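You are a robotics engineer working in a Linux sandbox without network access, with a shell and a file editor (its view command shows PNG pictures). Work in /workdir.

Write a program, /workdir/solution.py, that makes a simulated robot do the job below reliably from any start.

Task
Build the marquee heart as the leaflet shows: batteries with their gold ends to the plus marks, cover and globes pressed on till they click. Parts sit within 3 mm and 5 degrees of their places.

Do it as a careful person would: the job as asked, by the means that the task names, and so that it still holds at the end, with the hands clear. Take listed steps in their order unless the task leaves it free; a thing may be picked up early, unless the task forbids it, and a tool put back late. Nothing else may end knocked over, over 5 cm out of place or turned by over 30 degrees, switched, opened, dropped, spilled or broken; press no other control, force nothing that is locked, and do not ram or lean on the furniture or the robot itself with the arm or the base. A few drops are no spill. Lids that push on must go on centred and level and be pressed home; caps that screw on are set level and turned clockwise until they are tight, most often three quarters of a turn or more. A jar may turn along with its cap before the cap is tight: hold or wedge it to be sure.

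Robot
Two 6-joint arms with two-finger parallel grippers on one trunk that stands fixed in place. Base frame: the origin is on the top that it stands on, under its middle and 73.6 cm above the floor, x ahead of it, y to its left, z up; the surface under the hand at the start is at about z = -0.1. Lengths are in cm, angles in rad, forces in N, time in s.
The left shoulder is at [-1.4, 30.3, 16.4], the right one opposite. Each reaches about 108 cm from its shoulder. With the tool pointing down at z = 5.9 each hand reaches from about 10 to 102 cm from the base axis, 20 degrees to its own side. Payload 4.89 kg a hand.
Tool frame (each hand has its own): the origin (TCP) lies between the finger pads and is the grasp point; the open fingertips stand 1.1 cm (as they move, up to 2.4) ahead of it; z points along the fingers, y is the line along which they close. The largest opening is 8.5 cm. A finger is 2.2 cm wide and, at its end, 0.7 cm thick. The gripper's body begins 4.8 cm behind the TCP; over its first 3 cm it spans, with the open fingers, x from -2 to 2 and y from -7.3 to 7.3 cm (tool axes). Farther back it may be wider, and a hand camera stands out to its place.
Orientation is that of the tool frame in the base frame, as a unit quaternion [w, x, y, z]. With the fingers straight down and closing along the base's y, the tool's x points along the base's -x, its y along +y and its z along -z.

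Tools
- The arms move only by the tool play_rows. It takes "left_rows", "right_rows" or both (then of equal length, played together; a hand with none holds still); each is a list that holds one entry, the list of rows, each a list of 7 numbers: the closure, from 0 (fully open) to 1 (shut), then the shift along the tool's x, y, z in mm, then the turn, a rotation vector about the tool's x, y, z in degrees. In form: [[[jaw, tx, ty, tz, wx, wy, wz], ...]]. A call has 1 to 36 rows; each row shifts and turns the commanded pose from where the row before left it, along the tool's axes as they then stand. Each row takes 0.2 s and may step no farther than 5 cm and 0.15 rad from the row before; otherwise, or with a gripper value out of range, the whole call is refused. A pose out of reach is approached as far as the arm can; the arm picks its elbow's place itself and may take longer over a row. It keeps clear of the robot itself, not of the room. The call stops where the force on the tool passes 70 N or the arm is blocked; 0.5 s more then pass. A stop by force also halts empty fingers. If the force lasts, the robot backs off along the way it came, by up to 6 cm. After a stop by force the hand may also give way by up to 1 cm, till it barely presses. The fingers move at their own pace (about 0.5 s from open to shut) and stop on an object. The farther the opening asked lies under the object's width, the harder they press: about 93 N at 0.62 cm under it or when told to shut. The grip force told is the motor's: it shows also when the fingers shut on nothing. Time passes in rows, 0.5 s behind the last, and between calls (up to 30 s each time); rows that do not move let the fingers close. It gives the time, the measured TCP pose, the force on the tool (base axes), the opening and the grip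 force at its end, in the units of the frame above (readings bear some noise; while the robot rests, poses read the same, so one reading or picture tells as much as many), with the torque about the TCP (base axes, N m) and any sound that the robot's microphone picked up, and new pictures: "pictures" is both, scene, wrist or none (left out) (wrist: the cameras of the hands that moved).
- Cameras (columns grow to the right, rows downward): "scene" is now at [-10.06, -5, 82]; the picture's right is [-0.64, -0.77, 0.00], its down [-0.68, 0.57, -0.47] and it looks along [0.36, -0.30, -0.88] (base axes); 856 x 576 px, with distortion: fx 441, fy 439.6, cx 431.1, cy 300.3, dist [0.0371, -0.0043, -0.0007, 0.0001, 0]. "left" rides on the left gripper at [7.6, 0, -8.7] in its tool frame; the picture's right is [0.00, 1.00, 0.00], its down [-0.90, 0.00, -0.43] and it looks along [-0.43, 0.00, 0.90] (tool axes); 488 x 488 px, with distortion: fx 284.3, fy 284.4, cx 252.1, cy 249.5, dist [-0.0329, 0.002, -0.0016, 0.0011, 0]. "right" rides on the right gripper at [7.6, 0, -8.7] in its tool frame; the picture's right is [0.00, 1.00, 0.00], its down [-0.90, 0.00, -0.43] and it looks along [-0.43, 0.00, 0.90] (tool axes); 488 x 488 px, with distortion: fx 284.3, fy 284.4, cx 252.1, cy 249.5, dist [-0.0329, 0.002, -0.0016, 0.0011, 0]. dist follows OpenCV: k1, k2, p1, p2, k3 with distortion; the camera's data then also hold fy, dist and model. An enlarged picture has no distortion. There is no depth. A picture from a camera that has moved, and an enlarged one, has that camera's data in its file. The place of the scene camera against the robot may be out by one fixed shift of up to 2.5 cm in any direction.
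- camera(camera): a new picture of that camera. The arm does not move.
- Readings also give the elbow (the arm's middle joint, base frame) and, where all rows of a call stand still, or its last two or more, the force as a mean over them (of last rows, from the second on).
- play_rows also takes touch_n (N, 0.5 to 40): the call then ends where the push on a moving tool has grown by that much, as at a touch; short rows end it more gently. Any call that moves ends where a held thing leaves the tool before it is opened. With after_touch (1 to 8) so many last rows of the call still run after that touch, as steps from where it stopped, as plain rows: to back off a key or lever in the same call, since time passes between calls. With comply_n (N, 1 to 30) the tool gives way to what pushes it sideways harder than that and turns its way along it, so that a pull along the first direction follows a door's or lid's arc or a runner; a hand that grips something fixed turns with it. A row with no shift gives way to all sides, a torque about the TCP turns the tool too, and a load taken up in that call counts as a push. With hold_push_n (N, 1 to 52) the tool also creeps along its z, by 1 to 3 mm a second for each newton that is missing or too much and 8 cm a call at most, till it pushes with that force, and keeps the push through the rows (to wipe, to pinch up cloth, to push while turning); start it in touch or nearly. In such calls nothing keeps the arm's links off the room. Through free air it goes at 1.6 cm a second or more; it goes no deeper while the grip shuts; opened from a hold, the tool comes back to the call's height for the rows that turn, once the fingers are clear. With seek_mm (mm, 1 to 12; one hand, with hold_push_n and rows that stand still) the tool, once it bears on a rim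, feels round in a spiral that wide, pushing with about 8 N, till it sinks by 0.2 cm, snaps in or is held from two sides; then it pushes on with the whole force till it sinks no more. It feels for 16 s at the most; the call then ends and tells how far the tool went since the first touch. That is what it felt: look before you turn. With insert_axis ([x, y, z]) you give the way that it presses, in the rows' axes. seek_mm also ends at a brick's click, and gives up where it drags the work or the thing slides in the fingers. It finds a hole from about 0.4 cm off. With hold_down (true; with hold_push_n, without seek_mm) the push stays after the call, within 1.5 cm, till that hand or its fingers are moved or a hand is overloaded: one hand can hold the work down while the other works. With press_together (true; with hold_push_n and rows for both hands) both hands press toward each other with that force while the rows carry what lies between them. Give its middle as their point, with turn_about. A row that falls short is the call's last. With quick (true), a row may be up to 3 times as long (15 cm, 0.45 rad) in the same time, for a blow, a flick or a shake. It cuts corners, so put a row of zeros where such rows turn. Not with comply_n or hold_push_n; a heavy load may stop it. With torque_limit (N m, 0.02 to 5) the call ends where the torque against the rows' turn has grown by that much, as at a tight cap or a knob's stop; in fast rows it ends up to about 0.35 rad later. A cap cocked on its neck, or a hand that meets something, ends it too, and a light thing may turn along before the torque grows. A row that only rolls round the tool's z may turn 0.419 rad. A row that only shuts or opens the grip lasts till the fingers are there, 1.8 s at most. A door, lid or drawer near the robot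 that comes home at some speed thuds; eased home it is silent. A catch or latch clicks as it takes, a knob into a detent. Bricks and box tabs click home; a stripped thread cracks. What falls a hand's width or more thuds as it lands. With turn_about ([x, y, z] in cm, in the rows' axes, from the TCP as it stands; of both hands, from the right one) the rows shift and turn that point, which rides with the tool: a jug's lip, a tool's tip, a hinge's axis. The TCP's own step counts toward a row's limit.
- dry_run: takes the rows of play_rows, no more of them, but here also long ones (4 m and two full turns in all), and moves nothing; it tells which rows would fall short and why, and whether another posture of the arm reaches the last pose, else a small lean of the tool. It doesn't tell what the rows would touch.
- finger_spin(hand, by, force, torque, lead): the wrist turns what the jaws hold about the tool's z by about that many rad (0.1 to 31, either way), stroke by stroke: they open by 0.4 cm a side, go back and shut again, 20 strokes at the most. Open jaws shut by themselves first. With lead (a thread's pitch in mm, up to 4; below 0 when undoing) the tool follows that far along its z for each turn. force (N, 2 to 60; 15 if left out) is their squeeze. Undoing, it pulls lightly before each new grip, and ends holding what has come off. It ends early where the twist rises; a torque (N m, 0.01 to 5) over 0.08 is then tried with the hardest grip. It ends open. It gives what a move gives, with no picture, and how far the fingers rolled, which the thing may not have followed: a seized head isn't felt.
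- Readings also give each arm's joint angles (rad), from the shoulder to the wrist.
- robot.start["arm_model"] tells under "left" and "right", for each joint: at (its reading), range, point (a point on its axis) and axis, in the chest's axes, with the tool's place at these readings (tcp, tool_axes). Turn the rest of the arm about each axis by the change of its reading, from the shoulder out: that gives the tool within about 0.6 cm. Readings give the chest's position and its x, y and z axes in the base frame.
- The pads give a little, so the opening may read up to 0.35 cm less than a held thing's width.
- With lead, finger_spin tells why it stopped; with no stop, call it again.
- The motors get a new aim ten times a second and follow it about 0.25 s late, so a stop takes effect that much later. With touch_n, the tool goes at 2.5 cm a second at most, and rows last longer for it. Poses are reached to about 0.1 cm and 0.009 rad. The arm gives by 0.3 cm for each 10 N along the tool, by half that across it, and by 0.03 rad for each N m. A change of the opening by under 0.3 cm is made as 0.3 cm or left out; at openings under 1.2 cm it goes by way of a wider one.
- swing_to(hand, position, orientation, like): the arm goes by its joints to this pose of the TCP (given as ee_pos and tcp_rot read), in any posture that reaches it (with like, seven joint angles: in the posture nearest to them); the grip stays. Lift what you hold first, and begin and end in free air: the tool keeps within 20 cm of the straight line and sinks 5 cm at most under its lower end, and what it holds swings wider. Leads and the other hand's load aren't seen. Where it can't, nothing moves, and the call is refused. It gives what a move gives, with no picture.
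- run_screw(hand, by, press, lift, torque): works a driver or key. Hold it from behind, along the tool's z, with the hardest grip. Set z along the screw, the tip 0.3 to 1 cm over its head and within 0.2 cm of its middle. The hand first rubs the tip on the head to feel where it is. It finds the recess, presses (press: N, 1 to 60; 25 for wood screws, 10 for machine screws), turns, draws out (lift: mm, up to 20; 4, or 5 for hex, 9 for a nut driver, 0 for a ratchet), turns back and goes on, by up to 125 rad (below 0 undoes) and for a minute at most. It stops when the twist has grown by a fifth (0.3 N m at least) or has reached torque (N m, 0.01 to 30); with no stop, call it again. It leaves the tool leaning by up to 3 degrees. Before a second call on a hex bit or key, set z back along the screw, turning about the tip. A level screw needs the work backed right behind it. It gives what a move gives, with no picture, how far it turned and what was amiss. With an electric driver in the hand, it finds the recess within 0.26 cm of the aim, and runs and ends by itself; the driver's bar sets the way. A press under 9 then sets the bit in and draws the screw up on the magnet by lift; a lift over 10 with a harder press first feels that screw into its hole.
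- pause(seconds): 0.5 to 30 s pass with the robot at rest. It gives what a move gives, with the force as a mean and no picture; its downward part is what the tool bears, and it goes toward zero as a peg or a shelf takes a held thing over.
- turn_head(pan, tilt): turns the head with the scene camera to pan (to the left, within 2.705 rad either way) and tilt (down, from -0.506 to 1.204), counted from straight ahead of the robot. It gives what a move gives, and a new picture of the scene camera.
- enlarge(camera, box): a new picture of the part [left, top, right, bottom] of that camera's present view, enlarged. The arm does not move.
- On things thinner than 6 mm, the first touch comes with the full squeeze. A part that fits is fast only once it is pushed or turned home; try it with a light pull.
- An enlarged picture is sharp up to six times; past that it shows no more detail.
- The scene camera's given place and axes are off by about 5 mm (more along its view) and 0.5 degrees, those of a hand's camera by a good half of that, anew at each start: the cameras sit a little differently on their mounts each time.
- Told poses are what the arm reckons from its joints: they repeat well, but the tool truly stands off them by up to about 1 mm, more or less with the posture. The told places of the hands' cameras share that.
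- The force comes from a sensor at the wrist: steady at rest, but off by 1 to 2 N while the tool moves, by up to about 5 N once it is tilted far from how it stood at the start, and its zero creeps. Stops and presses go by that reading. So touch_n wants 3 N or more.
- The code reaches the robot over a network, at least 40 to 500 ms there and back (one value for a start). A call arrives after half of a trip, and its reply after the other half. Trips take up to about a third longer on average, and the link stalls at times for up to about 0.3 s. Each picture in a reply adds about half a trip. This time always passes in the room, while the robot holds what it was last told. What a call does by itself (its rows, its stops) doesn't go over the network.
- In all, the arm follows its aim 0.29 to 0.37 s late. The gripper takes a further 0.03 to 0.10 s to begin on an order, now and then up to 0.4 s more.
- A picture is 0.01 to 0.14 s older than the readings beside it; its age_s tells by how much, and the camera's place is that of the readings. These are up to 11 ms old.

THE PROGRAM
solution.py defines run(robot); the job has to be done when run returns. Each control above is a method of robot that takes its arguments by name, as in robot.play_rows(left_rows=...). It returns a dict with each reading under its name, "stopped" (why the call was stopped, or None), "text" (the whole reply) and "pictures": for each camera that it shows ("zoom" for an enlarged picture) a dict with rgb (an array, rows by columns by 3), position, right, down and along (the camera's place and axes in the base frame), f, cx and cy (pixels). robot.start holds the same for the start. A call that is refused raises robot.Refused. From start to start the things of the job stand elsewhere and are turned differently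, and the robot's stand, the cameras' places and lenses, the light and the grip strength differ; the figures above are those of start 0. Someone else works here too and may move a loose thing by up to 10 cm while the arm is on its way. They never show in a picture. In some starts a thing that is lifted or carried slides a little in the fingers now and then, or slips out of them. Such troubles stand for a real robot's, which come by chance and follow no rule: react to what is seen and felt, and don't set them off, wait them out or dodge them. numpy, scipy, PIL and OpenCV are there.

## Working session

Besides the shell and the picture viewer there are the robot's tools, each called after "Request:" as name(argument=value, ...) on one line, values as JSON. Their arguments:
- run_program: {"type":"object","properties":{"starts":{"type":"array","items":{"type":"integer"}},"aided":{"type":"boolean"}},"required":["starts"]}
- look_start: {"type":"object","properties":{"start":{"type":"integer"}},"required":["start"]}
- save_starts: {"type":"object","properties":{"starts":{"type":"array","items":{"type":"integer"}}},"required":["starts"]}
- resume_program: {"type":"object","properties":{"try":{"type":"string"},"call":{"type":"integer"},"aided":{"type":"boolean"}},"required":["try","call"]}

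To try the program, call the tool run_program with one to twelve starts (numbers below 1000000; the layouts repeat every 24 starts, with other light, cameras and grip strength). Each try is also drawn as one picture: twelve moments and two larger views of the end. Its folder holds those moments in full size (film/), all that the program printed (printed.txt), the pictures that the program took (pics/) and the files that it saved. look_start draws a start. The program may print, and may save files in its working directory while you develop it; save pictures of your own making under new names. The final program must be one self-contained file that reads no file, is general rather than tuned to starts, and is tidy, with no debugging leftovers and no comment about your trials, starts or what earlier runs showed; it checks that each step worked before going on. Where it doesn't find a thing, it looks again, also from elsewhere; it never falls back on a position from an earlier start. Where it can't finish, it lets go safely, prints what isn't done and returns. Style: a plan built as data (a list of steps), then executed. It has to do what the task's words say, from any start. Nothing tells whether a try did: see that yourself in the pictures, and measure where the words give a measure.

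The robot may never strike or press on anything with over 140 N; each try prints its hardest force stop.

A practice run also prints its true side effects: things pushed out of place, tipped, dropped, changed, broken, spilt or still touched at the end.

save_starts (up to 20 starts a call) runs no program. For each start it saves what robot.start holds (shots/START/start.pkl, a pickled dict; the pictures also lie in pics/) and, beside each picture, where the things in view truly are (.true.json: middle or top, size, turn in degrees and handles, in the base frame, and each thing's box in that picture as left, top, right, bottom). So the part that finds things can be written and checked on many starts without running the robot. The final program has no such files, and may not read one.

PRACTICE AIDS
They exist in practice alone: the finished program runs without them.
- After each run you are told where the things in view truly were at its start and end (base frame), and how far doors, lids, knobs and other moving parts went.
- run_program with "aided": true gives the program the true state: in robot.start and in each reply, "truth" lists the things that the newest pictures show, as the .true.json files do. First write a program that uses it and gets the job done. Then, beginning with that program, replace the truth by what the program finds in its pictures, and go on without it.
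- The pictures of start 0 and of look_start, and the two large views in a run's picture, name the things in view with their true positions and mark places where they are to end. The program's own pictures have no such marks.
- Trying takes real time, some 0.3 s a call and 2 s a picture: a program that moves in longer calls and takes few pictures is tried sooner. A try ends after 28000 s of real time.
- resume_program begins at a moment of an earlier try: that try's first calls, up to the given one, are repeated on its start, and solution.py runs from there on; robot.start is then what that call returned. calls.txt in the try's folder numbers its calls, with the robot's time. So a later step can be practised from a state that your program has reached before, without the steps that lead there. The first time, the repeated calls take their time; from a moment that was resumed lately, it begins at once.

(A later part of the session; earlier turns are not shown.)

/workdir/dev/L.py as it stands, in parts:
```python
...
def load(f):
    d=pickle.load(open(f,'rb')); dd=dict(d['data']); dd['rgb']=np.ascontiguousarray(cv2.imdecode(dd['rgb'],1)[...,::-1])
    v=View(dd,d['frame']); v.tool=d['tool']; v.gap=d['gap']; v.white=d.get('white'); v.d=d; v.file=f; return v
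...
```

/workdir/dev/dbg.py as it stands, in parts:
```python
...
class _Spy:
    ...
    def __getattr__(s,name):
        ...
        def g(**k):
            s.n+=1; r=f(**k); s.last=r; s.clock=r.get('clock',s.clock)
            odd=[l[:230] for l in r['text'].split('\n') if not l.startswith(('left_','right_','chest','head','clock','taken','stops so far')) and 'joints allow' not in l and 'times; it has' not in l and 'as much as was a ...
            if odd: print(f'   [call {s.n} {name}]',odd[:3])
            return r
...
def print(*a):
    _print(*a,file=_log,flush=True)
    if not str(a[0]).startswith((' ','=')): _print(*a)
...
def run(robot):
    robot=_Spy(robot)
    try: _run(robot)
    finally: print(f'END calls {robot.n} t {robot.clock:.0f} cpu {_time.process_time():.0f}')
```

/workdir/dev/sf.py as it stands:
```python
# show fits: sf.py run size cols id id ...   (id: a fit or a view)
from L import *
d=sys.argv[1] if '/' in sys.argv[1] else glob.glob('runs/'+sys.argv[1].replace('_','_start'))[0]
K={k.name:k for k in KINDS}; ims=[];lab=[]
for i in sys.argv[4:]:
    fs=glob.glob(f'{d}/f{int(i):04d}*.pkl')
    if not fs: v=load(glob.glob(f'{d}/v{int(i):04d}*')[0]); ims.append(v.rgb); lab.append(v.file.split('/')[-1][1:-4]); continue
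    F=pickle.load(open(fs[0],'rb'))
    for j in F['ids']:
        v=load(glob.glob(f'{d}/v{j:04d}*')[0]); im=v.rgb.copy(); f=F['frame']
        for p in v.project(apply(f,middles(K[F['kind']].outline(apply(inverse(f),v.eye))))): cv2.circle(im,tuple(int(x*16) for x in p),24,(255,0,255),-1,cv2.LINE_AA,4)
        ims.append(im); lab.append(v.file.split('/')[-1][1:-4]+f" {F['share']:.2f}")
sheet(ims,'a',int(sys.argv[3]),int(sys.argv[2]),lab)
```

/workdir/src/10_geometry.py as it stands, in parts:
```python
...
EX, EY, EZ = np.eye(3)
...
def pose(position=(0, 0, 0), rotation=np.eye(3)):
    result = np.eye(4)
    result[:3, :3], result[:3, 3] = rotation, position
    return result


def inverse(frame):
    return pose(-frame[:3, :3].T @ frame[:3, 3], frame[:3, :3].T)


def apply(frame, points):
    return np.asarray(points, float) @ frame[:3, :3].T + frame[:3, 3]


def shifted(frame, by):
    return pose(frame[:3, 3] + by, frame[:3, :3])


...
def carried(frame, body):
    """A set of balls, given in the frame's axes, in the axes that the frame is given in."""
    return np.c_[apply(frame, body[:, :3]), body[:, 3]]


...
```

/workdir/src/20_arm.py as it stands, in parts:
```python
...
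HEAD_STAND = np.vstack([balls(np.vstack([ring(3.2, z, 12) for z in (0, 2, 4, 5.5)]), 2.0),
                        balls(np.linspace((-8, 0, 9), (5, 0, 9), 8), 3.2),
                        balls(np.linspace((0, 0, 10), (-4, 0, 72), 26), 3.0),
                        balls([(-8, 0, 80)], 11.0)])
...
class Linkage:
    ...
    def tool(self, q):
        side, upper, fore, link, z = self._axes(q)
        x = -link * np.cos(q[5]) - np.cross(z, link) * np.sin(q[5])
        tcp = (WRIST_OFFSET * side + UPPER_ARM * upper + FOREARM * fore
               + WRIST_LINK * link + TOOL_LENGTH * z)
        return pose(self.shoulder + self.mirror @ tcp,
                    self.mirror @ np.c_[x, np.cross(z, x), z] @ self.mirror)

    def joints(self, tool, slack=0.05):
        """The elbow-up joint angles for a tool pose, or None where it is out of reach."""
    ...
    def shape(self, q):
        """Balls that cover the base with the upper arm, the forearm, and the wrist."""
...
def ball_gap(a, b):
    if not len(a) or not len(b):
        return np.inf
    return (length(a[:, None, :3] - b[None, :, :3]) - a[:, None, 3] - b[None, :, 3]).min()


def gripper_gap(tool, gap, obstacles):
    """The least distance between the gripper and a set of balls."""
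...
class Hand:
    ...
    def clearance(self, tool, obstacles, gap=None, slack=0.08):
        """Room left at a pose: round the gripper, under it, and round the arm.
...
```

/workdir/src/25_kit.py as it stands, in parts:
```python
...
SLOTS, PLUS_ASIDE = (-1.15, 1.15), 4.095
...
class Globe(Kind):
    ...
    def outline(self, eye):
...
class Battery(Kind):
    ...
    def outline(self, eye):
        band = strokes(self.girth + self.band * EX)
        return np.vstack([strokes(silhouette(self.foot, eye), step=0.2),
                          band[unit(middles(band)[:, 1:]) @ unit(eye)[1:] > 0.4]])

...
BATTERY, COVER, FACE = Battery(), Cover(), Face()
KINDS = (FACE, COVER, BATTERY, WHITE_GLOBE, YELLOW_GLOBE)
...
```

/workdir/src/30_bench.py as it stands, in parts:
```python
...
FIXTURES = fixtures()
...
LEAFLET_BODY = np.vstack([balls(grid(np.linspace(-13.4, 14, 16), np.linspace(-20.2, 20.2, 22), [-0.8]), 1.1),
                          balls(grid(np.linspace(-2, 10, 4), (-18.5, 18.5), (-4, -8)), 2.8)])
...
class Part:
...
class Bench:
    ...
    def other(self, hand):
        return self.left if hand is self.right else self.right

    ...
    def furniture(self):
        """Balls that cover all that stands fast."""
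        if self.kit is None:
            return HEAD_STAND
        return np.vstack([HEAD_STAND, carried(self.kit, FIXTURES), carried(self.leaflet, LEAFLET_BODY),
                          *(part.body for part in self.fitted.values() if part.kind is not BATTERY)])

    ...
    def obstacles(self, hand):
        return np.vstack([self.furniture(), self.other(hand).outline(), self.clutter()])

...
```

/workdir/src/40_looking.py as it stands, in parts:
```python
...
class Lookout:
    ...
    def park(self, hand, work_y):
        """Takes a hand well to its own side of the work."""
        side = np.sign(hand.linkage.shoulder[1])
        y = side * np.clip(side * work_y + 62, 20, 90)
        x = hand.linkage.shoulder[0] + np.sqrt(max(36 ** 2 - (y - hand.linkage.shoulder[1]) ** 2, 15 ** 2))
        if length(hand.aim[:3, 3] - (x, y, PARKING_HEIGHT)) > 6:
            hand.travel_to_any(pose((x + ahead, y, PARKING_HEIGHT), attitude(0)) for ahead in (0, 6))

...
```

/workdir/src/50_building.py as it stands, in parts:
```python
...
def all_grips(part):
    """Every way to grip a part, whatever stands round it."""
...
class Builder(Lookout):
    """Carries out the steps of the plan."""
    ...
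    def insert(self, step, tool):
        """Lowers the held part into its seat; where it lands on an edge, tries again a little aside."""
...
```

Request:
run_program(starts=[25,34,42,30])

```text
start 25: the program ran to its end; ended at 1166 s after 722 calls; force stops 0; side effects: none; picture: runs/014_start25/film.png
truly, at the start (base frame, cm): heart face middle [30.3, -12.3, 1.9], turned -7.0 degrees; battery middle [13.9, -81.6, 0.4], turned -172.0 degrees; battery middle [39.0, -66.3, 0.7], turned 0.0 degrees; battery cover middle [17.0, -75.2, 0.5], turned 61.0 degrees; bulb globe middle [31.2, -72.7, 1.0], turned -37.0 degrees; bulb globe middle [46.3, -39.7, 1.0], turned 169.0 degrees; bulb globe middle [45.5, -66.0, 1.0], turned 8.0 degrees; bulb globe middle [38.9, -91.9, 0.1], turned 171.0 degrees; bulb globe middle [30.3, -67.2, 1.0], turned 53.0 degrees; bulb globe middle [39.1, -80.4, 1.0], turned -172.0 degrees; bulb globe middle [40.8, -86.4, 1.0], turned 161.0 degrees; bulb globe middle [24.0, -88.2, 0.3], turned -165.0 degrees; bulb globe middle [30.8, -60.5, 1.0], turned -163.0 degrees
truly, at the end (base frame, cm): heart face middle [32.3, -45.0, 4.8], turned -91.0 degrees; bulb globe middle [37.8, -54.6, 5.2], turned 77.0 degrees; bulb globe middle [24.9, -44.9, 5.2], turned 23.0 degrees; bulb globe middle [29.0, -41.0, 5.2], turned -2.0 degrees; bulb globe middle [40.7, -40.6, 5.2], turned -57.0 degrees; bulb globe middle [28.8, -49.0, 5.2], turned 55.0 degrees; bulb globe middle [33.1, -37.1, 5.2], turned 116.0 degrees; bulb globe middle [37.7, -45.2, 5.2], turned 17.0 degrees; bulb globe middle [40.5, -50.0, 5.2], turned -109.0 degrees; bulb globe middle [38.3, -35.9, 5.2], turned 156.0 degrees; bulb globe middle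 [32.7, -53.1, 5.2], turned -138.0 degrees; blue shorts middle [12.3, 17.2, 2.3], its own corners (two of the hem, then the upper outer ends) [[7.8, 18.7, -0.8], [8.7, 6.0, -0.8], [19.6, 5.3, -0.3], [22.4, 18.3, -0.6]], the middle of its top edge [14.6, 9.5, -0.8], 19% lying open
yellow globe 3: no yellow globe lies where one was seen
The marquee heart is built.
END calls 722 t 1166 cpu 65

start 34: the program ran to its end; ended at 1164 s after 572 calls; force stops 0; side effects: none; picture: runs/014_start34/film.png
truly, at the start (base frame, cm): heart face middle [32.9, -5.6, 2.6], turned 178.0 degrees; battery middle [47.9, -61.3, 1.6], turned -91.0 degrees; battery cover middle [22.0, -76.9, 1.3], turned 6.0 degrees; bulb globe middle [37.0, -64.9, 1.9], turned 4.0 degrees; bulb globe middle [38.9, -55.8, 1.9], turned 10.0 degrees; bulb globe middle [42.9, -63.7, 2.2], turned -91.0 degrees; bulb globe middle [35.0, -84.0, 1.0], turned -27.0 degrees; bulb globe middle [27.6, -59.7, 1.9], turned 58.0 degrees; bulb globe middle [33.0, -65.8, 1.9], turned -164.0 degrees; bulb globe middle [30.5, -74.8, 1.9], turned 79.0 degrees; bulb globe middle [50.8, -84.1, 1.0], turned 77.0 degrees; bulb globe middle [32.2, -56.4, 1.9], turned -87.0 degrees
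truly, at the end (base frame, cm): heart face middle [32.9, -5.6, 2.6], turned 178.0 degrees; battery middle [10.8, -54.6, 0.7], turned -125.0 degrees; battery middle [34.3, -40.8, 2.4], turned -91.0 degrees; battery cover middle [22.0, -76.9, 1.3], turned 6.0 degrees; bulb globe middle [37.0, -65.2, 1.9], turned -86.0 degrees; bulb globe middle [38.9, -56.1, 1.9], turned -80.0 degrees; bulb globe middle [42.9, -63.7, 2.2], turned -91.0 degrees; bulb globe middle [35.0, -84.0, 1.0], turned -27.0 degrees; bulb globe middle [27.3, -59.6, 1.9], turned 148.0 degrees; bulb globe middle [33.1, -66.1, 1.9], turned -74.0 degrees; bulb globe middle [30.3, -74.8, 1.9], turned 169.0 degrees; bulb globe middle [45.7, -71.2, 1.9], turned -142.0 degrees; bulb globe middle [50.8, -84.1, 1.0], turned 77.0 degrees; bulb globe middle [31.9, -56.4, 1.9], turned -177.0 degrees; blue shorts middle [14.5, 21.6, 3.1], its own corners (two of the hem, then the upper outer ends) [[10.0, 23.1, 0.1], [11.0, 10.3, 0.1], [21.9, 9.7, 0.6], [24.6, 22.7, 0.3]], the middle of its top edge [16.9, 13.8, 0.1], 18% lying open
battery 2: the right hand has no room to grip the battery
battery 2: the right hand has no room to grip the battery
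battery 2: no battery lies where one was seen
battery 2: no battery lies where one was seen
battery 2: no battery lies where one was seen
battery 2: no battery lies where one was seen
battery 2: the right hand has no room to grip the battery
battery 2: the right arm stopped short: out of reach
battery 2: no battery lies where one was seen
battery 2: no battery lies where one was seen
battery 2: no battery lies where one was seen
battery 2: no battery lies where one was seen
Not done: battery 2, the cover, the face, white globe 1, white globe 2, white globe 3, white globe 4, white globe 5, yellow globe 1, yellow globe 2, yellow globe 3, yellow globe 4, yellow globe 5
END calls 572 t 1164 cpu 244

start 42: the program ran to its end; ended at 947 s after 719 calls; force stops 0; side effects: none; picture: runs/014_start42/film.png
truly, at the start (base frame, cm): heart face middle [44.2, 40.2, 1.6], turned 73.0 degrees; battery middle [0.6, -9.6, -0.2], turned -79.0 degrees; battery middle [28.3, -12.2, 0.7], turned 147.0 degrees; bulb globe middle [34.6, -27.0, 0.9], turned 178.0 degrees; bulb globe middle [33.2, -10.7, 0.9], turned 133.0 degrees; bulb globe middle [45.5, -3.5, 0.9], turned 142.0 degrees; bulb globe middle [42.2, -25.6, 0.9], turned 150.0 degrees; bulb globe middle [32.8, -17.0, 0.9], turned -102.0 degrees; bulb globe middle [48.2, -28.4, 0.0], turned -58.0 degrees; bulb globe middle [27.8, -30.5, 0.9], turned 156.0 degrees; bulb globe middle [28.8, -24.7, 0.9], turned 124.0 degrees; bulb globe middle [42.8, -35.3, 0.9], turned -143.0 degrees; bulb globe middle [41.6, -14.2, 0.9], turned -143.0 degrees; marquee heart leaflet middle [58.6, 2.0, 12.3], turned -95.0 degrees; heart shell middle [32.3, 4.5, 2.3], turned -95.0 degrees; project board middle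 [32.0, 4.5, 0.1], turned -95.0 degrees
truly, at the end (base frame, cm): heart face middle [32.4, 4.5, 4.7], turned -95.0 degrees; bulb globe middle [29.4, 8.8, 5.2], turned -42.0 degrees; bulb globe middle [25.0, 5.2, 5.2], turned -16.0 degrees; bulb globe middle [28.6, 0.8, 5.2], turned 17.0 degrees; bulb globe middle [40.2, -1.1, 5.2], turned -172.0 degrees; bulb globe middle [37.8, 3.9, 5.2], turned -64.0 degrees; bulb globe middle [41.1, 8.4, 5.2], turned 41.0 degrees; bulb globe middle [37.2, -5.4, 5.2], turned 82.0 degrees; bulb globe middle [33.8, 12.4, 5.2], turned -73.0 degrees; bulb globe middle [39.0, 13.2, 5.2], turned 36.0 degrees; bulb globe middle [32.2, -3.6, 5.2], turned 85.0 degrees; blue shorts middle [16.5, 68.1, 2.2], its own corners (two of the hem, then the upper outer ends) [[12.2, 69.9, -0.8], [12.2, 57.1, -0.8], [23.1, 55.7, -0.3], [26.7, 68.4, -0.7]], the middle of its top edge [18.4, 60.2, -0.8], 19% lying open
white globe 2: the white globe is no longer where it was measured
The marquee heart is built.
END calls 719 t 947 cpu 67

start 30: the program ran to its end; ended at 1147 s after 838 calls; force stops 0; side effects: none; picture: runs/014_start30/film.png
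truly, at the start (base frame, cm): heart face middle [34.4, 46.4, 2.2], turned 94.0 degrees; battery middle [25.2, -26.3, 1.3], turned -3.0 degrees; battery middle [25.8, -5.1, 1.3], turned -26.0 degrees; battery cover middle [15.6, -12.3, 0.8], turned -35.0 degrees; bulb globe middle [49.3, -35.9, 0.7], turned -168.0 degrees; bulb globe middle [32.0, -4.4, 1.6], turned -115.0 degrees; bulb globe middle [39.7, -8.2, 1.6], turned -130.0 degrees; bulb globe middle [47.5, -18.2, 1.6], turned -26.0 degrees; bulb globe middle [46.8, -10.9, 1.6], turned -13.0 degrees; bulb globe middle [29.7, -17.6, 1.6], turned -37.0 degrees; bulb globe middle [33.4, -12.5, 1.6], turned -51.0 degrees; bulb globe middle [36.1, -21.3, 1.6], turned 108.0 degrees; bulb globe middle [30.9, -22.8, 1.6], turned -54.0 degrees; bulb globe middle [44.3, -6.5, 1.6], turned 109.0 degrees; marquee heart leaflet middle [59.6, 12.1, 12.9], turned -90.0 degrees; heart shell middle [32.8, 10.4, 2.9], turned -89.0 degrees
truly, at the end (base frame, cm): heart face middle [33.0, 10.5, 5.3], turned -90.0 degrees; bulb globe middle [38.7, 1.2, 5.8], turned -155.0 degrees; bulb globe middle [25.5, 10.5, 5.8], turned -109.0 degrees; bulb globe middle [29.5, 6.5, 5.8], turned 70.0 degrees; bulb globe middle [33.5, 18.5, 5.8], turned -78.0 degrees; bulb globe middle [29.5, 14.5, 5.8], turned 0.0 degrees; bulb globe middle [41.3, 5.8, 5.8], turned 162.0 degrees; bulb globe middle [38.6, 19.9, 5.8], turned -126.0 degrees; bulb globe middle [41.2, 15.3, 5.8], turned -160.0 degrees; bulb globe middle [38.3, 10.5, 5.8], turned 170.0 degrees; bulb globe middle [33.6, 2.5, 5.8], turned 80.0 degrees; blue shorts middle [10.2, 72.0, 2.8], its own corners (two of the hem, then the upper outer ends) [[5.7, 73.3, -0.2], [7.1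, 60.6, -0.2], [18.0, 60.3, 0.3], [20.2, 73.4, -0.1]], the middle of its top edge [12.9, 64.3, -0.2], 19% lying open
battery 2: the battery is no longer where it was measured
white globe 2: the left arm stopped short: stopped in row 1 (left hand): the arm was blocked (forearm on something outside); the commanded pose is now the measured one
white globe 5: no white globe lies where one was seen
The marquee heart is built.
END calls 838 t 1147 cpu 71
```

```bash
cd /workdir; python3 dev/sm.py 014 1200; echo; sed -n '/== battery 2/,$p' runs/014_start34/log.txt | cut -c1-260 | head -50
```

```text
25 (L1) calls 722 t 1166 cpu 65 last yg5 snaps 13 setdown 7 home b2,wg5 F 31 worst 0.36 | :shell#5(0.50) b1:pick#42(1.00,0.17,0d) b1:inspect#63(0.52,0.06,0d) b2:inspect#99(0.62,0.36,0d) f:pick#164(0.92,0.20,0d) wg1:touch*2#201 wg1:shell#218(0.49) wg1:inspect#217(0.90,0.16,1d) wg1:shell#226(0.62) wg2:touch*2#247 wg2:shell#263(0.62) wg4:touch*2#358 yg2:touch*2#543 yg3:study#565(0.29,0.17,20d) 
     !yellow globe 3: no yellow globe lies where one was seen yg4:touch*2#661 
     !The marquee heart is built.
30 (L6) calls 838 t 1147 cpu 71 last yg5 snaps 4 setdown 4 home b2,wg1,wg2,wg3,wg4,wg5,yg4,yg5 F 44 worst 0.26 | b2:pick#74(0.91,0.42,2d) 
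     !battery 2: the battery is no longer where it was measured b2:check_g#92(0.83,0.17,2d) b2:inspect#107(0.61,0.26,0d) 
     wg2:[call 293 play_rows] ['the left forearm leant on something, up to 71 N', 'hardest press of base, trunk or arm so far: 69 N', 'stopped in row 1 (left hand): the arm was bl 
     !white globe 2: the left arm stopped short: stopped in row 1 (left hand): the arm was blocked (forearm on something outside); the commanded pose is now 
     wg2:[call 294 play_rows] ['hardest press of base, trunk or arm so far: 69 N'] 
     wg2:[call 295 play_rows] ['hardest press of base, trunk or arm so far: 69 N'] 
     wg2:[call 296 play_rows] ['hardest press of base, trunk or arm so far: 69 N'] 
     wg2:[call 297 play_rows] ['hardest press of base, trunk or arm so far: 69 N'] 
     wg2:[call 300 play_rows] ['hardest press of base, trunk or arm so far: 69 N'] 
     wg2:[call 303 play_rows] ['hardest press of base, trunk or arm so far: 69 N'] 
     wg2:[call 305 play_rows] ['hardest press of base, trunk or arm so far: 69 N'] 
     wg2:[call 306 play_rows] ['hardest press of base, trunk or arm so far: 69 N'] 
     wg2:[call 307 play_rows] ['hardest p
34 (L10) calls 572 t 1164 cpu 244 last b2 snaps 1 setdown 0 home  F 7 worst 0.04 | :shell#5(0.60) b1:inspect#58(0.42,0.04,0d) 
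     !battery 2: the right hand has no room to grip the battery 
     !battery 2: the right hand has no room to grip the battery b2:study#109(0.32,0.36,17d) 
     !battery 2: no battery lies where one was seen b2:study#175(0.10,0.86,22d) 
     !battery 2: no battery lies where one was seen b2:study#239(0.30,0.61,8d) 
     !battery 2: no battery lies where one was seen b2:study#309(0.21,0.67,34d) 
     !battery 2: no battery lies where one was seen 
     !battery 2: the right hand has no room to grip the battery 
     !battery 2: the right arm stopped short: out of reach b2:study#429(0.36,0.69,5d) 
     !battery 2: no battery lies where one was seen b2:study#439(0.32,0.25,8d) 
     !battery 2: no battery lies where one was seen b2:study#495(0.25,0.20,12d) 
     !battery 2: no battery lies where one was seen b2:study#565(0.20,0.41,6d) 
     !battery 2: no battery lies where one was seen 
     !Not done: battery 2, the cover, the face, white globe 1, white globe 2, white globe 3, white globe 4, white globe 5, yellow globe 1, yellow globe 2, y
42 (L18) calls 719 t 947 cpu 67 last yg5 snaps 13 setdown 6 home b2 F 31 worst 0.41 | :shell#5(0.54) b2:inspect#124(0.49,0.41,0d) c:check_g#164(0.65,0.21,0d) c:touch*3#165 wg1:check_g#246(0.96,0.18,14d) wg1:touch*2#270 wg1:shell#285(0.61) wg2:pick#300(0.26,0.17,13d) 
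     !white globe 2: the white globe is no longer where it was measured yg2:touch*2#563 
     !The marquee heart is built.

== battery 2 call 62 t 84 cpu 10
  66 study battery 0.92 at [-24.32 -14.36  -0.11] moved [ 0.12  0.19 -0.01] 2.6deg tilt 89
battery 2: the right hand has no room to grip the battery
  76 study battery 0.64 at [-24.32 -14.35  -0.1 ] moved [ 0.15  0.12 -0.  ] 5.6deg tilt 89
battery 2: the right hand has no room to grip the battery
  106 survey f[-3, 34] c[-35, -9]? c[-37, 2]? b[-25, -15] c[-12, -36] w[-5, -34] w[16, -43] y[11, -30] y[1, -43] b[4, 25] b[0, 25]? w[8, -23] w[-8, -19] w[1, -25] y[-2, -26] y[-3, -15] y[3, -15] leaflet [23.59  0.13 12.86]
  109 study battery 0.32 at [ 3.46 25.1   0.4 ] moved [-0.23  0.03 -0.27] 17.2deg tilt 74
battery 2: no battery lies where one was seen
  170 survey c[-35, -9]? c[-37, 2]? c[-22, -7]? f[-3, 34] b[-41, 36]? y[-3, -16] y[3, -15] w[8, -22] b[-24, -14] w[-8, -19] w[-5, -35] w[2, -24] w[16, -43] y[-2, -25] y[1, -43] y[11, -31] c[-13, -37] leaflet [23.59  0.13 12.86]
  175 study battery 0.10 at [-40.52  35.9    0.65] moved [-0.01 -0.21  0.83] 22.5deg tilt 110
battery 2: no battery lies where one was seen
  234 survey c[-35, -9]? c[-37, 2]? c[-22, -7]? c[-47, 43]? c[-36, 46]? w[-3, 26]? w[-6, 6]? b[4, 25] b[0, 25]? b[-24, -14] f[-3, 34] y[-3, -16] y[3, -15] w[-8, -19] w[8, -22] w[-5, -34] c[-12, -36] w[2, -24] y[-1, -25] w[16, -43] y[1, -43] y[11, -30] leaflet 
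  239 study battery 0.30 at [ 0.51 24.89  0.08] moved [ 0.16 -0.   -0.59] 7.9deg tilt 82
battery 2: no battery lies where one was seen
  305 survey c[-37, 2]? c[-22, -7]? c[-47, 43]? c[-36, 46]? b[-1, 25]? w[-6, 6]? f[-4, 34] c[-36, -9]? c[-24, 5]? w[8, -22] w[2, -24] w[-8, -19] y[-3, -15] y[4, -15] b[-24, -14] c[-12, -36] w[-4, -34] y[-2, -25] w[16, -43] y[0, -43] y[11, -30] leaflet [23.59  
  309 study battery 0.21 at [-1.41 24.85  1.32] moved [-0.06 -0.14  0.65] 34.0deg tilt 56
battery 2: no battery lies where one was seen
  366 survey c[-37, 2]? c[-22, -7]? c[-47, 43]? c[-36, 46]? c[-36, -9]? c[-24, 5]? w[-6, 6]? b[0, 25]? f[-3, 34] y[3, -15] b[-24, -14] y[-3, -15] w[8, -22] w[-8, -19] w[2, -24] y[-2, -25] c[-12, -36] w[-4, -34] y[1, -43] w[16, -43] y[11, -31] leaflet [23.59  0
  370 study battery 0.83 at [-24.31 -14.34  -0.11] moved [-0.1  -0.07 -0.  ] 2.4deg tilt 90
battery 2: the right hand has no room to grip the battery
battery 2: the right arm stopped short: out of reach
  429 study battery 0.36 at [ 3.51 25.47  1.23] moved [-0.22  0.33  0.57] 5.4deg tilt 94
battery 2: no battery lies where one was seen
  439 study battery 0.32 at [ -0.59 -25.1    0.64] moved [ 0.21  0.05 -0.13] 8.2deg tilt 98
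battery 2: no battery lies where one was seen
  492 survey c[-37, 2]? c[-22, -7]? c[-47, 43]? c[-36, 46]? c[-24, 5]? w[-6, 6]? w[-23, -13]? c[-36, -9]? b[-1, -25]? y[-2, -25] w[2, -24] y[-3, -15] y[3, -15] c[-12, -36] w[-4, -34] y[1, -43] b[-25, -15] w[-8, -19] w[8, -22] w[16, -43] y[11, -30] w[-3, 34]? f
  495 study battery 0.25 at [ -0.83 -25.13   0.83] moved [0.17 0.1  0.05] 12.1deg tilt 102
battery 2: no battery lies where one was seen
  562 survey c[-47, 43]? c[-24, 5]? w[-6, 6]? w[-23, -13]? c[-36, -9]? w[-3, 34]? w[16, -43] y[11, -30] c[-13, -36] w[-5, -35] y[0, -43] w[8, -23] b[0, 25]? b[4, 25]? w[-8, -19] w[2, -25] y[-2, -26] y[3, -15] c[-37, 3]? b[-24, -14] c[-22, -7]? y[-3, -15] c[-34
  565 study battery 0.20 at [ 0.19 25.53  0.72] moved [-0.02  0.41  0.05] 6.4deg tilt 85
battery 2: no battery lies where one was seen
Not done: battery 2, the cover, the face, white globe 1, white globe 2, white globe 3, white globe 4, white globe 5, yellow globe 1, yellow globe 2, yellow globe 3, yellow globe 4, yellow globe 5
END calls 572 t 1164 cpu 244
```

```bash
cd /workdir; sed -n '/== white globe 2/,/== white globe 3/p' runs/014_start30/log.txt | cut -c1-260 | head -40; grep -B6 -A6 "no longer where" runs/014_start30/log.txt runs/014_start42/log.txt | cut -d- -f2- | cut -c1-200
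```

```text
== white globe 2 call 280 t 382 cpu 21
  284 study white globe 0.71 at [ -0.7  -22.93   1.13] moved [-0.03  0.04  0.03] 9.3deg tilt 90
  290 grip left yaw 144 lean 50 roll 0 w 2.15 open 3.35 cost 1.79
  291 pick white globe 1.00 at [ -0.75 -22.93   1.12] moved [-0.05 -0.   -0.01] 0.3deg tilt 90
   [call 293 play_rows] ['the left forearm leant on something, up to 71 N', 'hardest press of base, trunk or arm so far: 69 N', 'stopped in row 1 (left hand): the arm was blocked (forearm on something outside); the commanded pose is now the measured one']
white globe 2: the left arm stopped short: stopped in row 1 (left hand): the arm was blocked (forearm on something outside); the commanded pose is now the measured one
   [call 294 play_rows] ['hardest press of base, trunk or arm so far: 69 N']
   [call 295 play_rows] ['hardest press of base, trunk or arm so far: 69 N']
   [call 296 play_rows] ['hardest press of base, trunk or arm so far: 69 N']
   [call 297 play_rows] ['hardest press of base, trunk or arm so far: 69 N']
   [call 300 play_rows] ['hardest press of base, trunk or arm so far: 69 N']
  299 study white globe 0.73 at [ 12.75 -21.56   1.09] moved [-0.  0.  0.] 7.6deg tilt 91
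   [call 303 play_rows] ['hardest press of base, trunk or arm so far: 69 N']
  303 grip left yaw 167 lean 45 roll 0 w 2.10 open 3.30 cost 1.17
  304 pick white globe 1.00 at [ 12.75 -21.58   1.1 ] moved [ 0.01 -0.02  0.01] 1.1deg tilt 90
   [call 305 play_rows] ['hardest press of base, trunk or arm so far: 69 N']
   [call 306 play_rows] ['hardest press of base, trunk or arm so far: 69 N']
   [call 307 play_rows] ['hardest press of base, trunk or arm so far: 69 N']
   [call 308 play_rows] ['hardest press of base, trunk or arm so far: 69 N']
  309 check_grip white globe 1.00 at [-0.42  0.01  1.84] moved [0.05 0.01 0.03] 0.1deg tilt 90
   [call 310 play_rows] ['hardest press of base, trunk or arm so far: 69 N']
  311 check_grip white globe 0.79 at [-0.42  0.01  1.85] moved [0.   0.01 0.01] 0.6deg tilt 0
   [call 312 play_rows] ['hardest press of base, trunk or arm so far: 69 N']
  312 insert yaw -165 lean -45 roll -1 gap 2.04
   [call 313 play_rows] ['hardest press of base, trunk or arm so far: 69 N']
   [call 314 play_rows] ['hardest press of base, trunk or arm so far: 69 N']
    touch True [0.   0.   0.15]
   [call 315 play_rows] ['hardest press of base, trunk or arm so far: 69 N']
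   [call 316 play_rows] ['hardest press of base, trunk or arm so far: 69 N']
   [call 317 play_rows] ['hardest press of base, trunk or arm so far: 69 N']
   [call 318 play_rows] ['hardest press of base, trunk or arm so far: 69 N']
   [call 319 play_rows] ['hardest press of base, trunk or arm so far: 69 N']
    press 0.15 0.13/8N 0.12/15N 0.09/22N 0.07/33N 0.12/5N
   [call 320 play_rows] ['hardest press of base, trunk or arm so far: 69 N']
   [call 321 play_rows] ['hardest press of base, trunk or arm so far: 69 N']
   [call 322 play_rows] ['hardest press of base, trunk or arm so far: 69 N']
   [call 323 play_rows] ['hardest press of base, trunk or arm so far: 69 N']
   [call 326 play_rows] ['hardest press of base, trunk or arm so far: 69 N']
  324 inspect white globe 0.79 at [-3.99  4.04  5.48] moved [-0.02  0.03  0.05] 0.5deg tilt 0
  328 PRESS HOME
    press 0.47 0.46/3N 0.45/8N 0.19/8N 0.03/8N 0.04/-2N
  59 inspect battery 0.75 at [-1.13  0.04  1.47] moved [ 0.02 -0.01  0.01] 0.2deg tilt 90
== battery 2 call 63 t 92 cpu 10
  67 study battery 0.76 at [ -8.95 -36.52   0.83] moved [0.18 0.03 0.03] 3.0deg tilt 89
  73 grip right yaw -3 lean 17 roll 0 w 1.43 open 2.63 cost 0.31
  74 pick battery 0.91 at [ -8.81 -36.56   0.44] moved [ 0.14 -0.04 -0.39] 2.0deg tilt 87
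runs/014_start30/log.txt:battery 2: the battery is no longer where it was measured
  80 study battery 0.96 at [ -8.99 -36.52   0.7 ] moved [-0.05 -0.25 -0.1 ] 4.4deg tilt 90
  84 grip right yaw -3 lean 18 roll 0 w 1.43 open 2.63 cost 0.31
  85 pick battery 0.91 at [ -8.89 -36.54   0.63] moved [ 0.11 -0.02 -0.06] 1.3deg tilt 89
  90 check_grip battery 0.68 at [-0.23 -0.01  2.27] moved [ 0.01 -0.01  0.01] 0.1deg tilt 89
  92 check_grip battery 0.83 at [-0.07 -0.    2.2 ] moved [ 0.16  0.01 -0.07] 1.5deg tilt 91
  93 insert yaw -89 lean 18 roll -0 gap 1.45
-
  285 follow_shell shell 0.61 [32.93  4.47  0.03] moved [-0.03  0.02 -0.  ] [ 0.   -0.   -0.01]
  284 inspect white globe 0.61 at [-3.97 -4.03  5.44] moved [-0.   -0.02  0.01] 3.6deg tilt 4
== white globe 2 call 289 t 384 cpu 24
  293 study white globe 0.62 at [  1.62 -21.44   1.01] moved [-0.03 -0.05  0.05] 8.6deg tilt 89
  299 grip left yaw -177 lean 35 roll 0 w 2.15 open 3.35 cost 2.24
  300 pick white globe 0.26 at [  1.48 -21.51   0.99] moved [-0.15 -0.07 -0.02] 12.8deg tilt 97
runs/014_start42/log.txt:white globe 2: the white globe is no longer where it was measured
  307 follow_shell shell 0.88 [32.97  4.52 -0.03] moved [ 0.05  0.05 -0.06] [ 0.   -0.    0.11]
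  312 study white globe 0.87 at [  4.55 -31.43   1.01] moved [0.   0.   0.01] 4.3deg tilt 96
  317 grip right yaw -93 lean 50 roll 0 w 2.10 open 3.30 cost 0.80
  318 pick white globe 1.00 at [  4.6  -31.42   1.02] moved [0.05 0.01 0.01] 3.5deg tilt 93
  323 check_grip white globe 0.97 at [-0.47  0.01  1.81] moved [-0.01  0.01 -0.01] 1.8deg tilt 91
  327 check_grip white globe 0.88 at [-0.48  0.01  1.8 ] moved [-0.01  0.01 -0.  ] 0.8deg tilt 1
```

```bash
cd /workdir; sed -i "s/'taken','stops so far')/'taken','stops so far','hardest press')/" dev/dbg.py; sed -i "s/elif l.endswith(\"\['heard: snap'\]\")/elif 'heard: snap' in l/" dev/sm.py; cat >> dev/L.py <<'E'
from types import SimpleNamespace as NS
def rebuild(f):
    """a Builder in the state of a saved view (no loose parts)"""
    v=load(f); n=int(f.split('start')[1].split('/')[0])%24
    st=pickle.load(open(f'/workdir/shots/{n}/start.pkl','rb'))
    B=Builder(NS(start=st,Refused=KeyError)); b=B.bench; b.kit=v.d['kit']; b.leaflet=v.d['leaflet']; K={k.name:k for k in KINDS}
    b.fitted={i:Part(K[k],fr,True) for i,(k,fr) in enumerate(v.d['fitted'])}; b.plus_marks=[np.array([x,-4.095,.42]) for x in SLOTS]
    def put(h,t): h.aim=t; h.reply=dict(h.reply); h.reply[h.name+'_joint angles']=np.insert(h.linkage.joints(t,-.1),2,0); h.allowed=lambda p:True
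    B.hand=getattr(b,v.d['hand']); put(B.hand,v.tool); B.hand.white=v.white
    o=b.other(B.hand); o.travel_to_any=lambda ps:put(o,next(ps)); o.aim=pose(); B.park(o,b.kit[1,3]); del o.travel_to_any
    return B,v
def V(run,i): return glob.glob(f"runs/{run.replace('_','_start')}/v{i:04d}*")[0]
def FIT(run,i): return pickle.load(open(glob.glob(f"runs/{run.replace('_','_start')}/f{i:04d}*")[0],'rb'))
E
cat > dev/t2.py <<'E'
from L import *
B,v=rebuild(V('014_30',291)); h=B.hand; b=B.bench
for dz in (0,-1.5,-4.5):
    t=shifted(h.aim,dz*EZ); q=h.linkage.joints(t); root,fore,wr=h.linkage.shape(q)
    print('q',q,'tcp',t[:3,3],'elbow',fore[0],'knuckle',fore[-1],'kit',apply(inverse(b.kit),fore[-1,:3]))
    for n,o in (('stand',HEAD_STAND),('fix',carried(b.kit,FIXTURES)),('leaf',carried(b.leaflet,LEAFLET_BODY)),('other',b.other(h).outline())): print('  ',n,[round(ball_gap(x,o),1) for x in (root,fore,wr)])
    print(h.clearance(t,b.obstacles(h)))
print(b.kit[:3,3],b.leaflet[:3,3],apply(inverse(b.kit),b.leaflet[:3,3]))
E
python3 dev/t2.py; sed -n 290,296p runs/014_start30/calls.txt | cut -c1-300; ls runs/014_start30/film runs/014_start30/pics | head -30
```

```text
q [ 1.02  0.55  2.24  3.62  1.87 -2.88] tcp [ 32.03 -11.88   7.74] elbow [17.05 22.85 52.7   4.3 ] knuckle [24.21 11.31 15.93  4.3 ] kit [-9.28  1.   15.32]
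   stand [np.float64(6.8), np.float64(15.8), np.float64(3.4)]
   fix [np.float64(16.0), np.float64(6.3), np.float64(6.3)]
   leaf [np.float64(37.6), np.float64(25.2), np.float64(23.2)]
   other [np.float64(21.9), np.float64(30.7), np.float64(14.4)]
(np.float64(4.406923661462077), np.float64(5.580817752281823), np.float64(1.9093448516268179))
q [ 1.02  0.59  2.24  3.66  1.87 -2.88] tcp [ 32.03 -11.88   6.24] elbow [17.85 21.56 51.73  4.3 ] knuckle [24.21 11.31 14.43  4.3 ] kit [-9.28  1.   13.82]
   stand [np.float64(6.0), np.float64(15.4), np.float64(2.8)]
   fix [np.float64(16.0), np.float64(4.9), np.float64(4.9)]
   leaf [np.float64(37.6), np.float64(24.5), np.float64(22.4)]
   other [np.float64(20.8), np.float64(30.7), np.float64(14.4)]
(np.float64(3.336482277526239), np.float64(4.080817752281823), np.float64(1.2971126256315504))
q [ 1.02  0.68  2.23  3.74  1.87 -2.88] tcp [ 32.03 -11.88   3.24] elbow [19.41 19.05 49.56  4.3 ] knuckle [24.21 11.31 11.43  4.3 ] kit [-9.28  1.   10.82]
   stand [np.float64(4.7), np.float64(14.9), np.float64(2.2)]
   fix [np.float64(16.0), np.float64(1.9), np.float64(1.9)]
   leaf [np.float64(37.6), np.float64(23.4), np.float64(21.2)]
   other [np.float64(18.8), np.float64(31.0), np.float64(14.6)]
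(np.float64(0.8019155272385533), np.float64(1.0808177522818232), np.float64(0.41576053824475667))
[33.48 10.41  0.6 ] [57.43 12.09 13.77] [23.95  1.52 13.19]
290 397.2 s play_rows
291 397.4 s enlarge
292 398.5 s play_rows
293 401.4 s play_rows
294 402.4 s play_rows
295 403.8 s play_rows
296 405.0 s play_rows
runs/014_start30/film:
00_0s.png
01_44s.png
02_90s.png
03_132s.png
04_183s.png
05_260s.png
06_404s.png
07_561s.png
08_692s.png
09_809s.png
10_997s.png
11_1147s.png

runs/014_start30/pics:
000_left.json
000_left.png
000_right.json
000_right.png
000_scene.json
000_scene.png
006_zoom.json
006_zoom.png
009_zoom.json
009_zoom.png
012_zoom.json
012_zoom.png
015_zoom.json
015_zoom.png
018_zoom.json
```

View /workdir/runs/014_start30/film/06_404s.png

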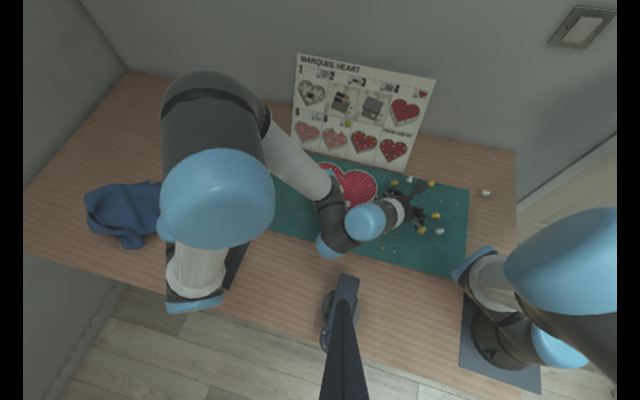

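```bash
cd /workdir; cat > dev/t2.py <<'E'
from L import *
st=pickle.load(open('shots/6/start.pkl','rb'))
for k,v in st['arm_model']['left'].items(): print(k,np.array(v))
print(st['chest position'])
E
python3 dev/t2.py
```

```text
at [0.15 0.28 0.   1.4  1.67 1.57 0.15]
range [[-2.97  2.97]
 [-1.66  1.95]
 [ 0.    0.  ]
 [ 0.03  2.86]
 [-1.15  4.76]
 [-2.97  2.97]
 [-3.05  3.05]]
point [[ 6.   42.    0.  ]
 [ 4.   28.35  0.  ]
 [ 4.   28.35  0.  ]
 [17.36 39.63 40.9 ]
 [55.94 33.98 36.92]
 [54.1  21.42 36.92]
 [63.99 19.96 26.91]]
axis [[ 0.    0.   -1.  ]
 [ 0.14  0.99  0.  ]
 [ 0.    0.    0.  ]
 [ 0.14  0.99  0.  ]
 [-0.14 -0.99  0.  ]
 [ 0.99 -0.14 -0.  ]
 [ 0.    0.    1.  ]]
slides [False False False False False False False]
tcp [63.97 19.95 12.7 ]
tool_axes [[-1. -0.  0.]
 [-0.  1. -0.]
 [-0. -0. -1.]]
[-0.01, 0.01, 16.4]
```

```bash
cd /workdir; cat > dev/t2.py <<'E'
from L import *
R=[]
for f in sorted(glob.glob('runs/01[34]*/v*_pick.pkl')):
    B,v=rebuild(f); h=B.hand; b=B.bench
    t=shifted(h.aim,-4.5*EZ); q=h.linkage.joints(t,-.1); root,fore,wr=h.linkage.shape(q); L=np.vstack([fore,wr])
    R.append((round(L[:,2].min()-b.kit[2,3],1),round(ball_gap(L,b.furniture()[len(HEAD_STAND):]),1),round(ball_gap(L,HEAD_STAND),1),f[5:-9],h.name))
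for k in range(3): print([tuple(map(str,r)) for r in sorted(R,key=lambda r:r[k])[:5]])
B,v=rebuild(V('014_34',66)); h=B.hand; b=B.bench; F=FIT('014_34',66); part=Part(BATTERY,F['frame'],True)
print(part.position,h.linkage.shoulder,part.frame[:3,0])
for hh in b.hands:
  fast=np.vstack([b.furniture()]+([b.left.outline()] if hh is b.right else []))
  for g in sorted(all_grips(part),key=lambda g:g.cost):
    if g.opening>g.width+1 and g.cost<.9 or g.width>3 and g.cost<1.6 and g.opening>g.width+1:
      q=hh.linkage.joints(g.tool,.08); ex=''
      if q is not None:
        root,fore,wr=hh.linkage.shape(q); ex=np.array([ball_gap(wr,root),gripper_gap(g.tool,g.opening,root)])
      if hh is b.right and abs((g.tool[:3,3]-part.position)@part.frame[:3,0])<1.15: print(hh.name,round(g.cost,2),g.width,g.tool[:3,2],g.tool[:3,0],np.array(hh.clearance(g.tool,fast,g.opening)),ex)
E
python3 dev/t2.py
```

```text
[('8.2', '3.1', '60.9', '013_start0/v0362', 'right'), ('9.0', '1.9', '2.2', '014_start30/v0291', 'left'), ('10.0', '5.0', '56.6', '014_start25/v0384', 'right'), ('10.3', '5.4', '60.2', '014_start25/v0689', 'right'), ('10.5', '2.1', '25.4', '013_start3/v0441', 'left')]
[('13.4', '1.9', '67.6', '013_start0/v0582', 'right'), ('9.0', '1.9', '2.2', '014_start30/v0291', 'left'), ('10.5', '2.1', '25.4', '013_start3/v0441', 'left'), ('12.2', '2.1', '46.3', '014_start42/v0422', 'right'), ('13.3', '2.2', '63.8', '014_start25/v0633', 'right')]
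[('9.0', '1.9', '2.2', '014_start30/v0291', 'left'), ('16.8', '19.1', '3.8', '014_start42/v0079', 'right'), ('11.1', '2.2', '6.7', '014_start30/v0360', 'left'), ('12.3', '7.9', '7.0', '014_start30/v0697', 'right'), ('15.1', '9.7', '7.4', '014_start42/v0300', 'left')]
[ 10.77 -54.54   0.79] [  5.99 -42.    16.4 ] [-0.57 -0.82  0.01]
right 0.0 1.43 [-0.01 -0.01 -1.  ] [ 0.57  0.82 -0.01] [-inf -inf -inf] 
right 0.0 1.43 [-0.01 -0.01 -1.  ] [-0.57 -0.82  0.01] [-inf -inf -inf] 
right 0.31 1.43 [-0.18 -0.26 -0.95] [ 0.54  0.78 -0.32] [-inf -inf -inf] 
right 0.31 1.43 [ 0.17  0.24 -0.95] [0.55 0.78 0.3 ] [-inf -inf -inf] 
right 0.31 1.43 [ 0.17  0.24 -0.95] [-0.55 -0.78 -0.3 ] [-inf -inf -inf] 
right 0.31 1.43 [-0.18 -0.26 -0.95] [-0.54 -0.78  0.32] [-inf -inf -inf] 
right 0.61 1.43 [-0.33 -0.48 -0.81] [ 0.47  0.67 -0.58] [-inf -inf -inf] 
right 0.61 1.43 [ 0.32  0.46 -0.83] [0.47 0.68 0.56] [ 8.07  0.3  -4.61] [ 5.02 -2.81]
right 0.61 1.43 [ 0.32  0.46 -0.83] [-0.47 -0.68 -0.56] [-inf -inf -inf] 
right 0.61 1.43 [-0.33 -0.48 -0.81] [-0.47 -0.67  0.58] [-inf -inf -inf] 
right 0.79 1.43 [-0.18 -0.26 -0.95] [ 0.54  0.78 -0.32] [-inf -inf -inf] 
right 0.79 1.43 [ 0.17  0.24 -0.95] [0.55 0.78 0.3 ] [-inf -inf -inf] 
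right 0.79 1.43 [-0.18 -0.26 -0.95] [-0.54 -0.78  0.32] [-inf -inf -inf] 
right 0.79 1.43 [ 0.17  0.24 -0.95] [-0.55 -0.78 -0.3 ] [-inf -inf -inf] 
right 0.9 1.43 [-0.01 -0.01 -1.  ] [ 0.57  0.82 -0.01] [-inf -inf -inf] 
right 0.9 1.43 [-0.01 -0.01 -1.  ] [-0.57 -0.82  0.01] [-inf -inf -inf] 
right 1.2 5.01 [ 0.  0. -1.] [ 0.82 -0.57  0.  ] [-inf -inf -inf] 
right 1.2 5.01 [ 0.  0. -1.] [-0.82  0.57  0.  ] [-inf -inf -inf] 
right 1.51 5.01 [-0.25  0.18 -0.95] [ 0.78 -0.55 -0.31] [-inf -inf -inf] 
right 1.51 5.01 [ 0.25 -0.18 -0.95] [ 0.78 -0.55  0.31] [-inf -inf -inf] 
right 1.51 5.01 [ 0.25 -0.18 -0.95] [-0.78  0.55 -0.31] [-inf -inf -inf] 
right 1.51 5.01 [-0.25  0.18 -0.95] [-0.78  0.55  0.31] [-inf -inf -inf] 
```

```bash
cd /workdir; python3 dev/sf.py 014_34 330 4 65 66 109 58; cp pics/a.png pics/b.png; python3 dev/sf.py 014_30 330 4 67 74 85 80 90 92
```

```text
(no output)
```

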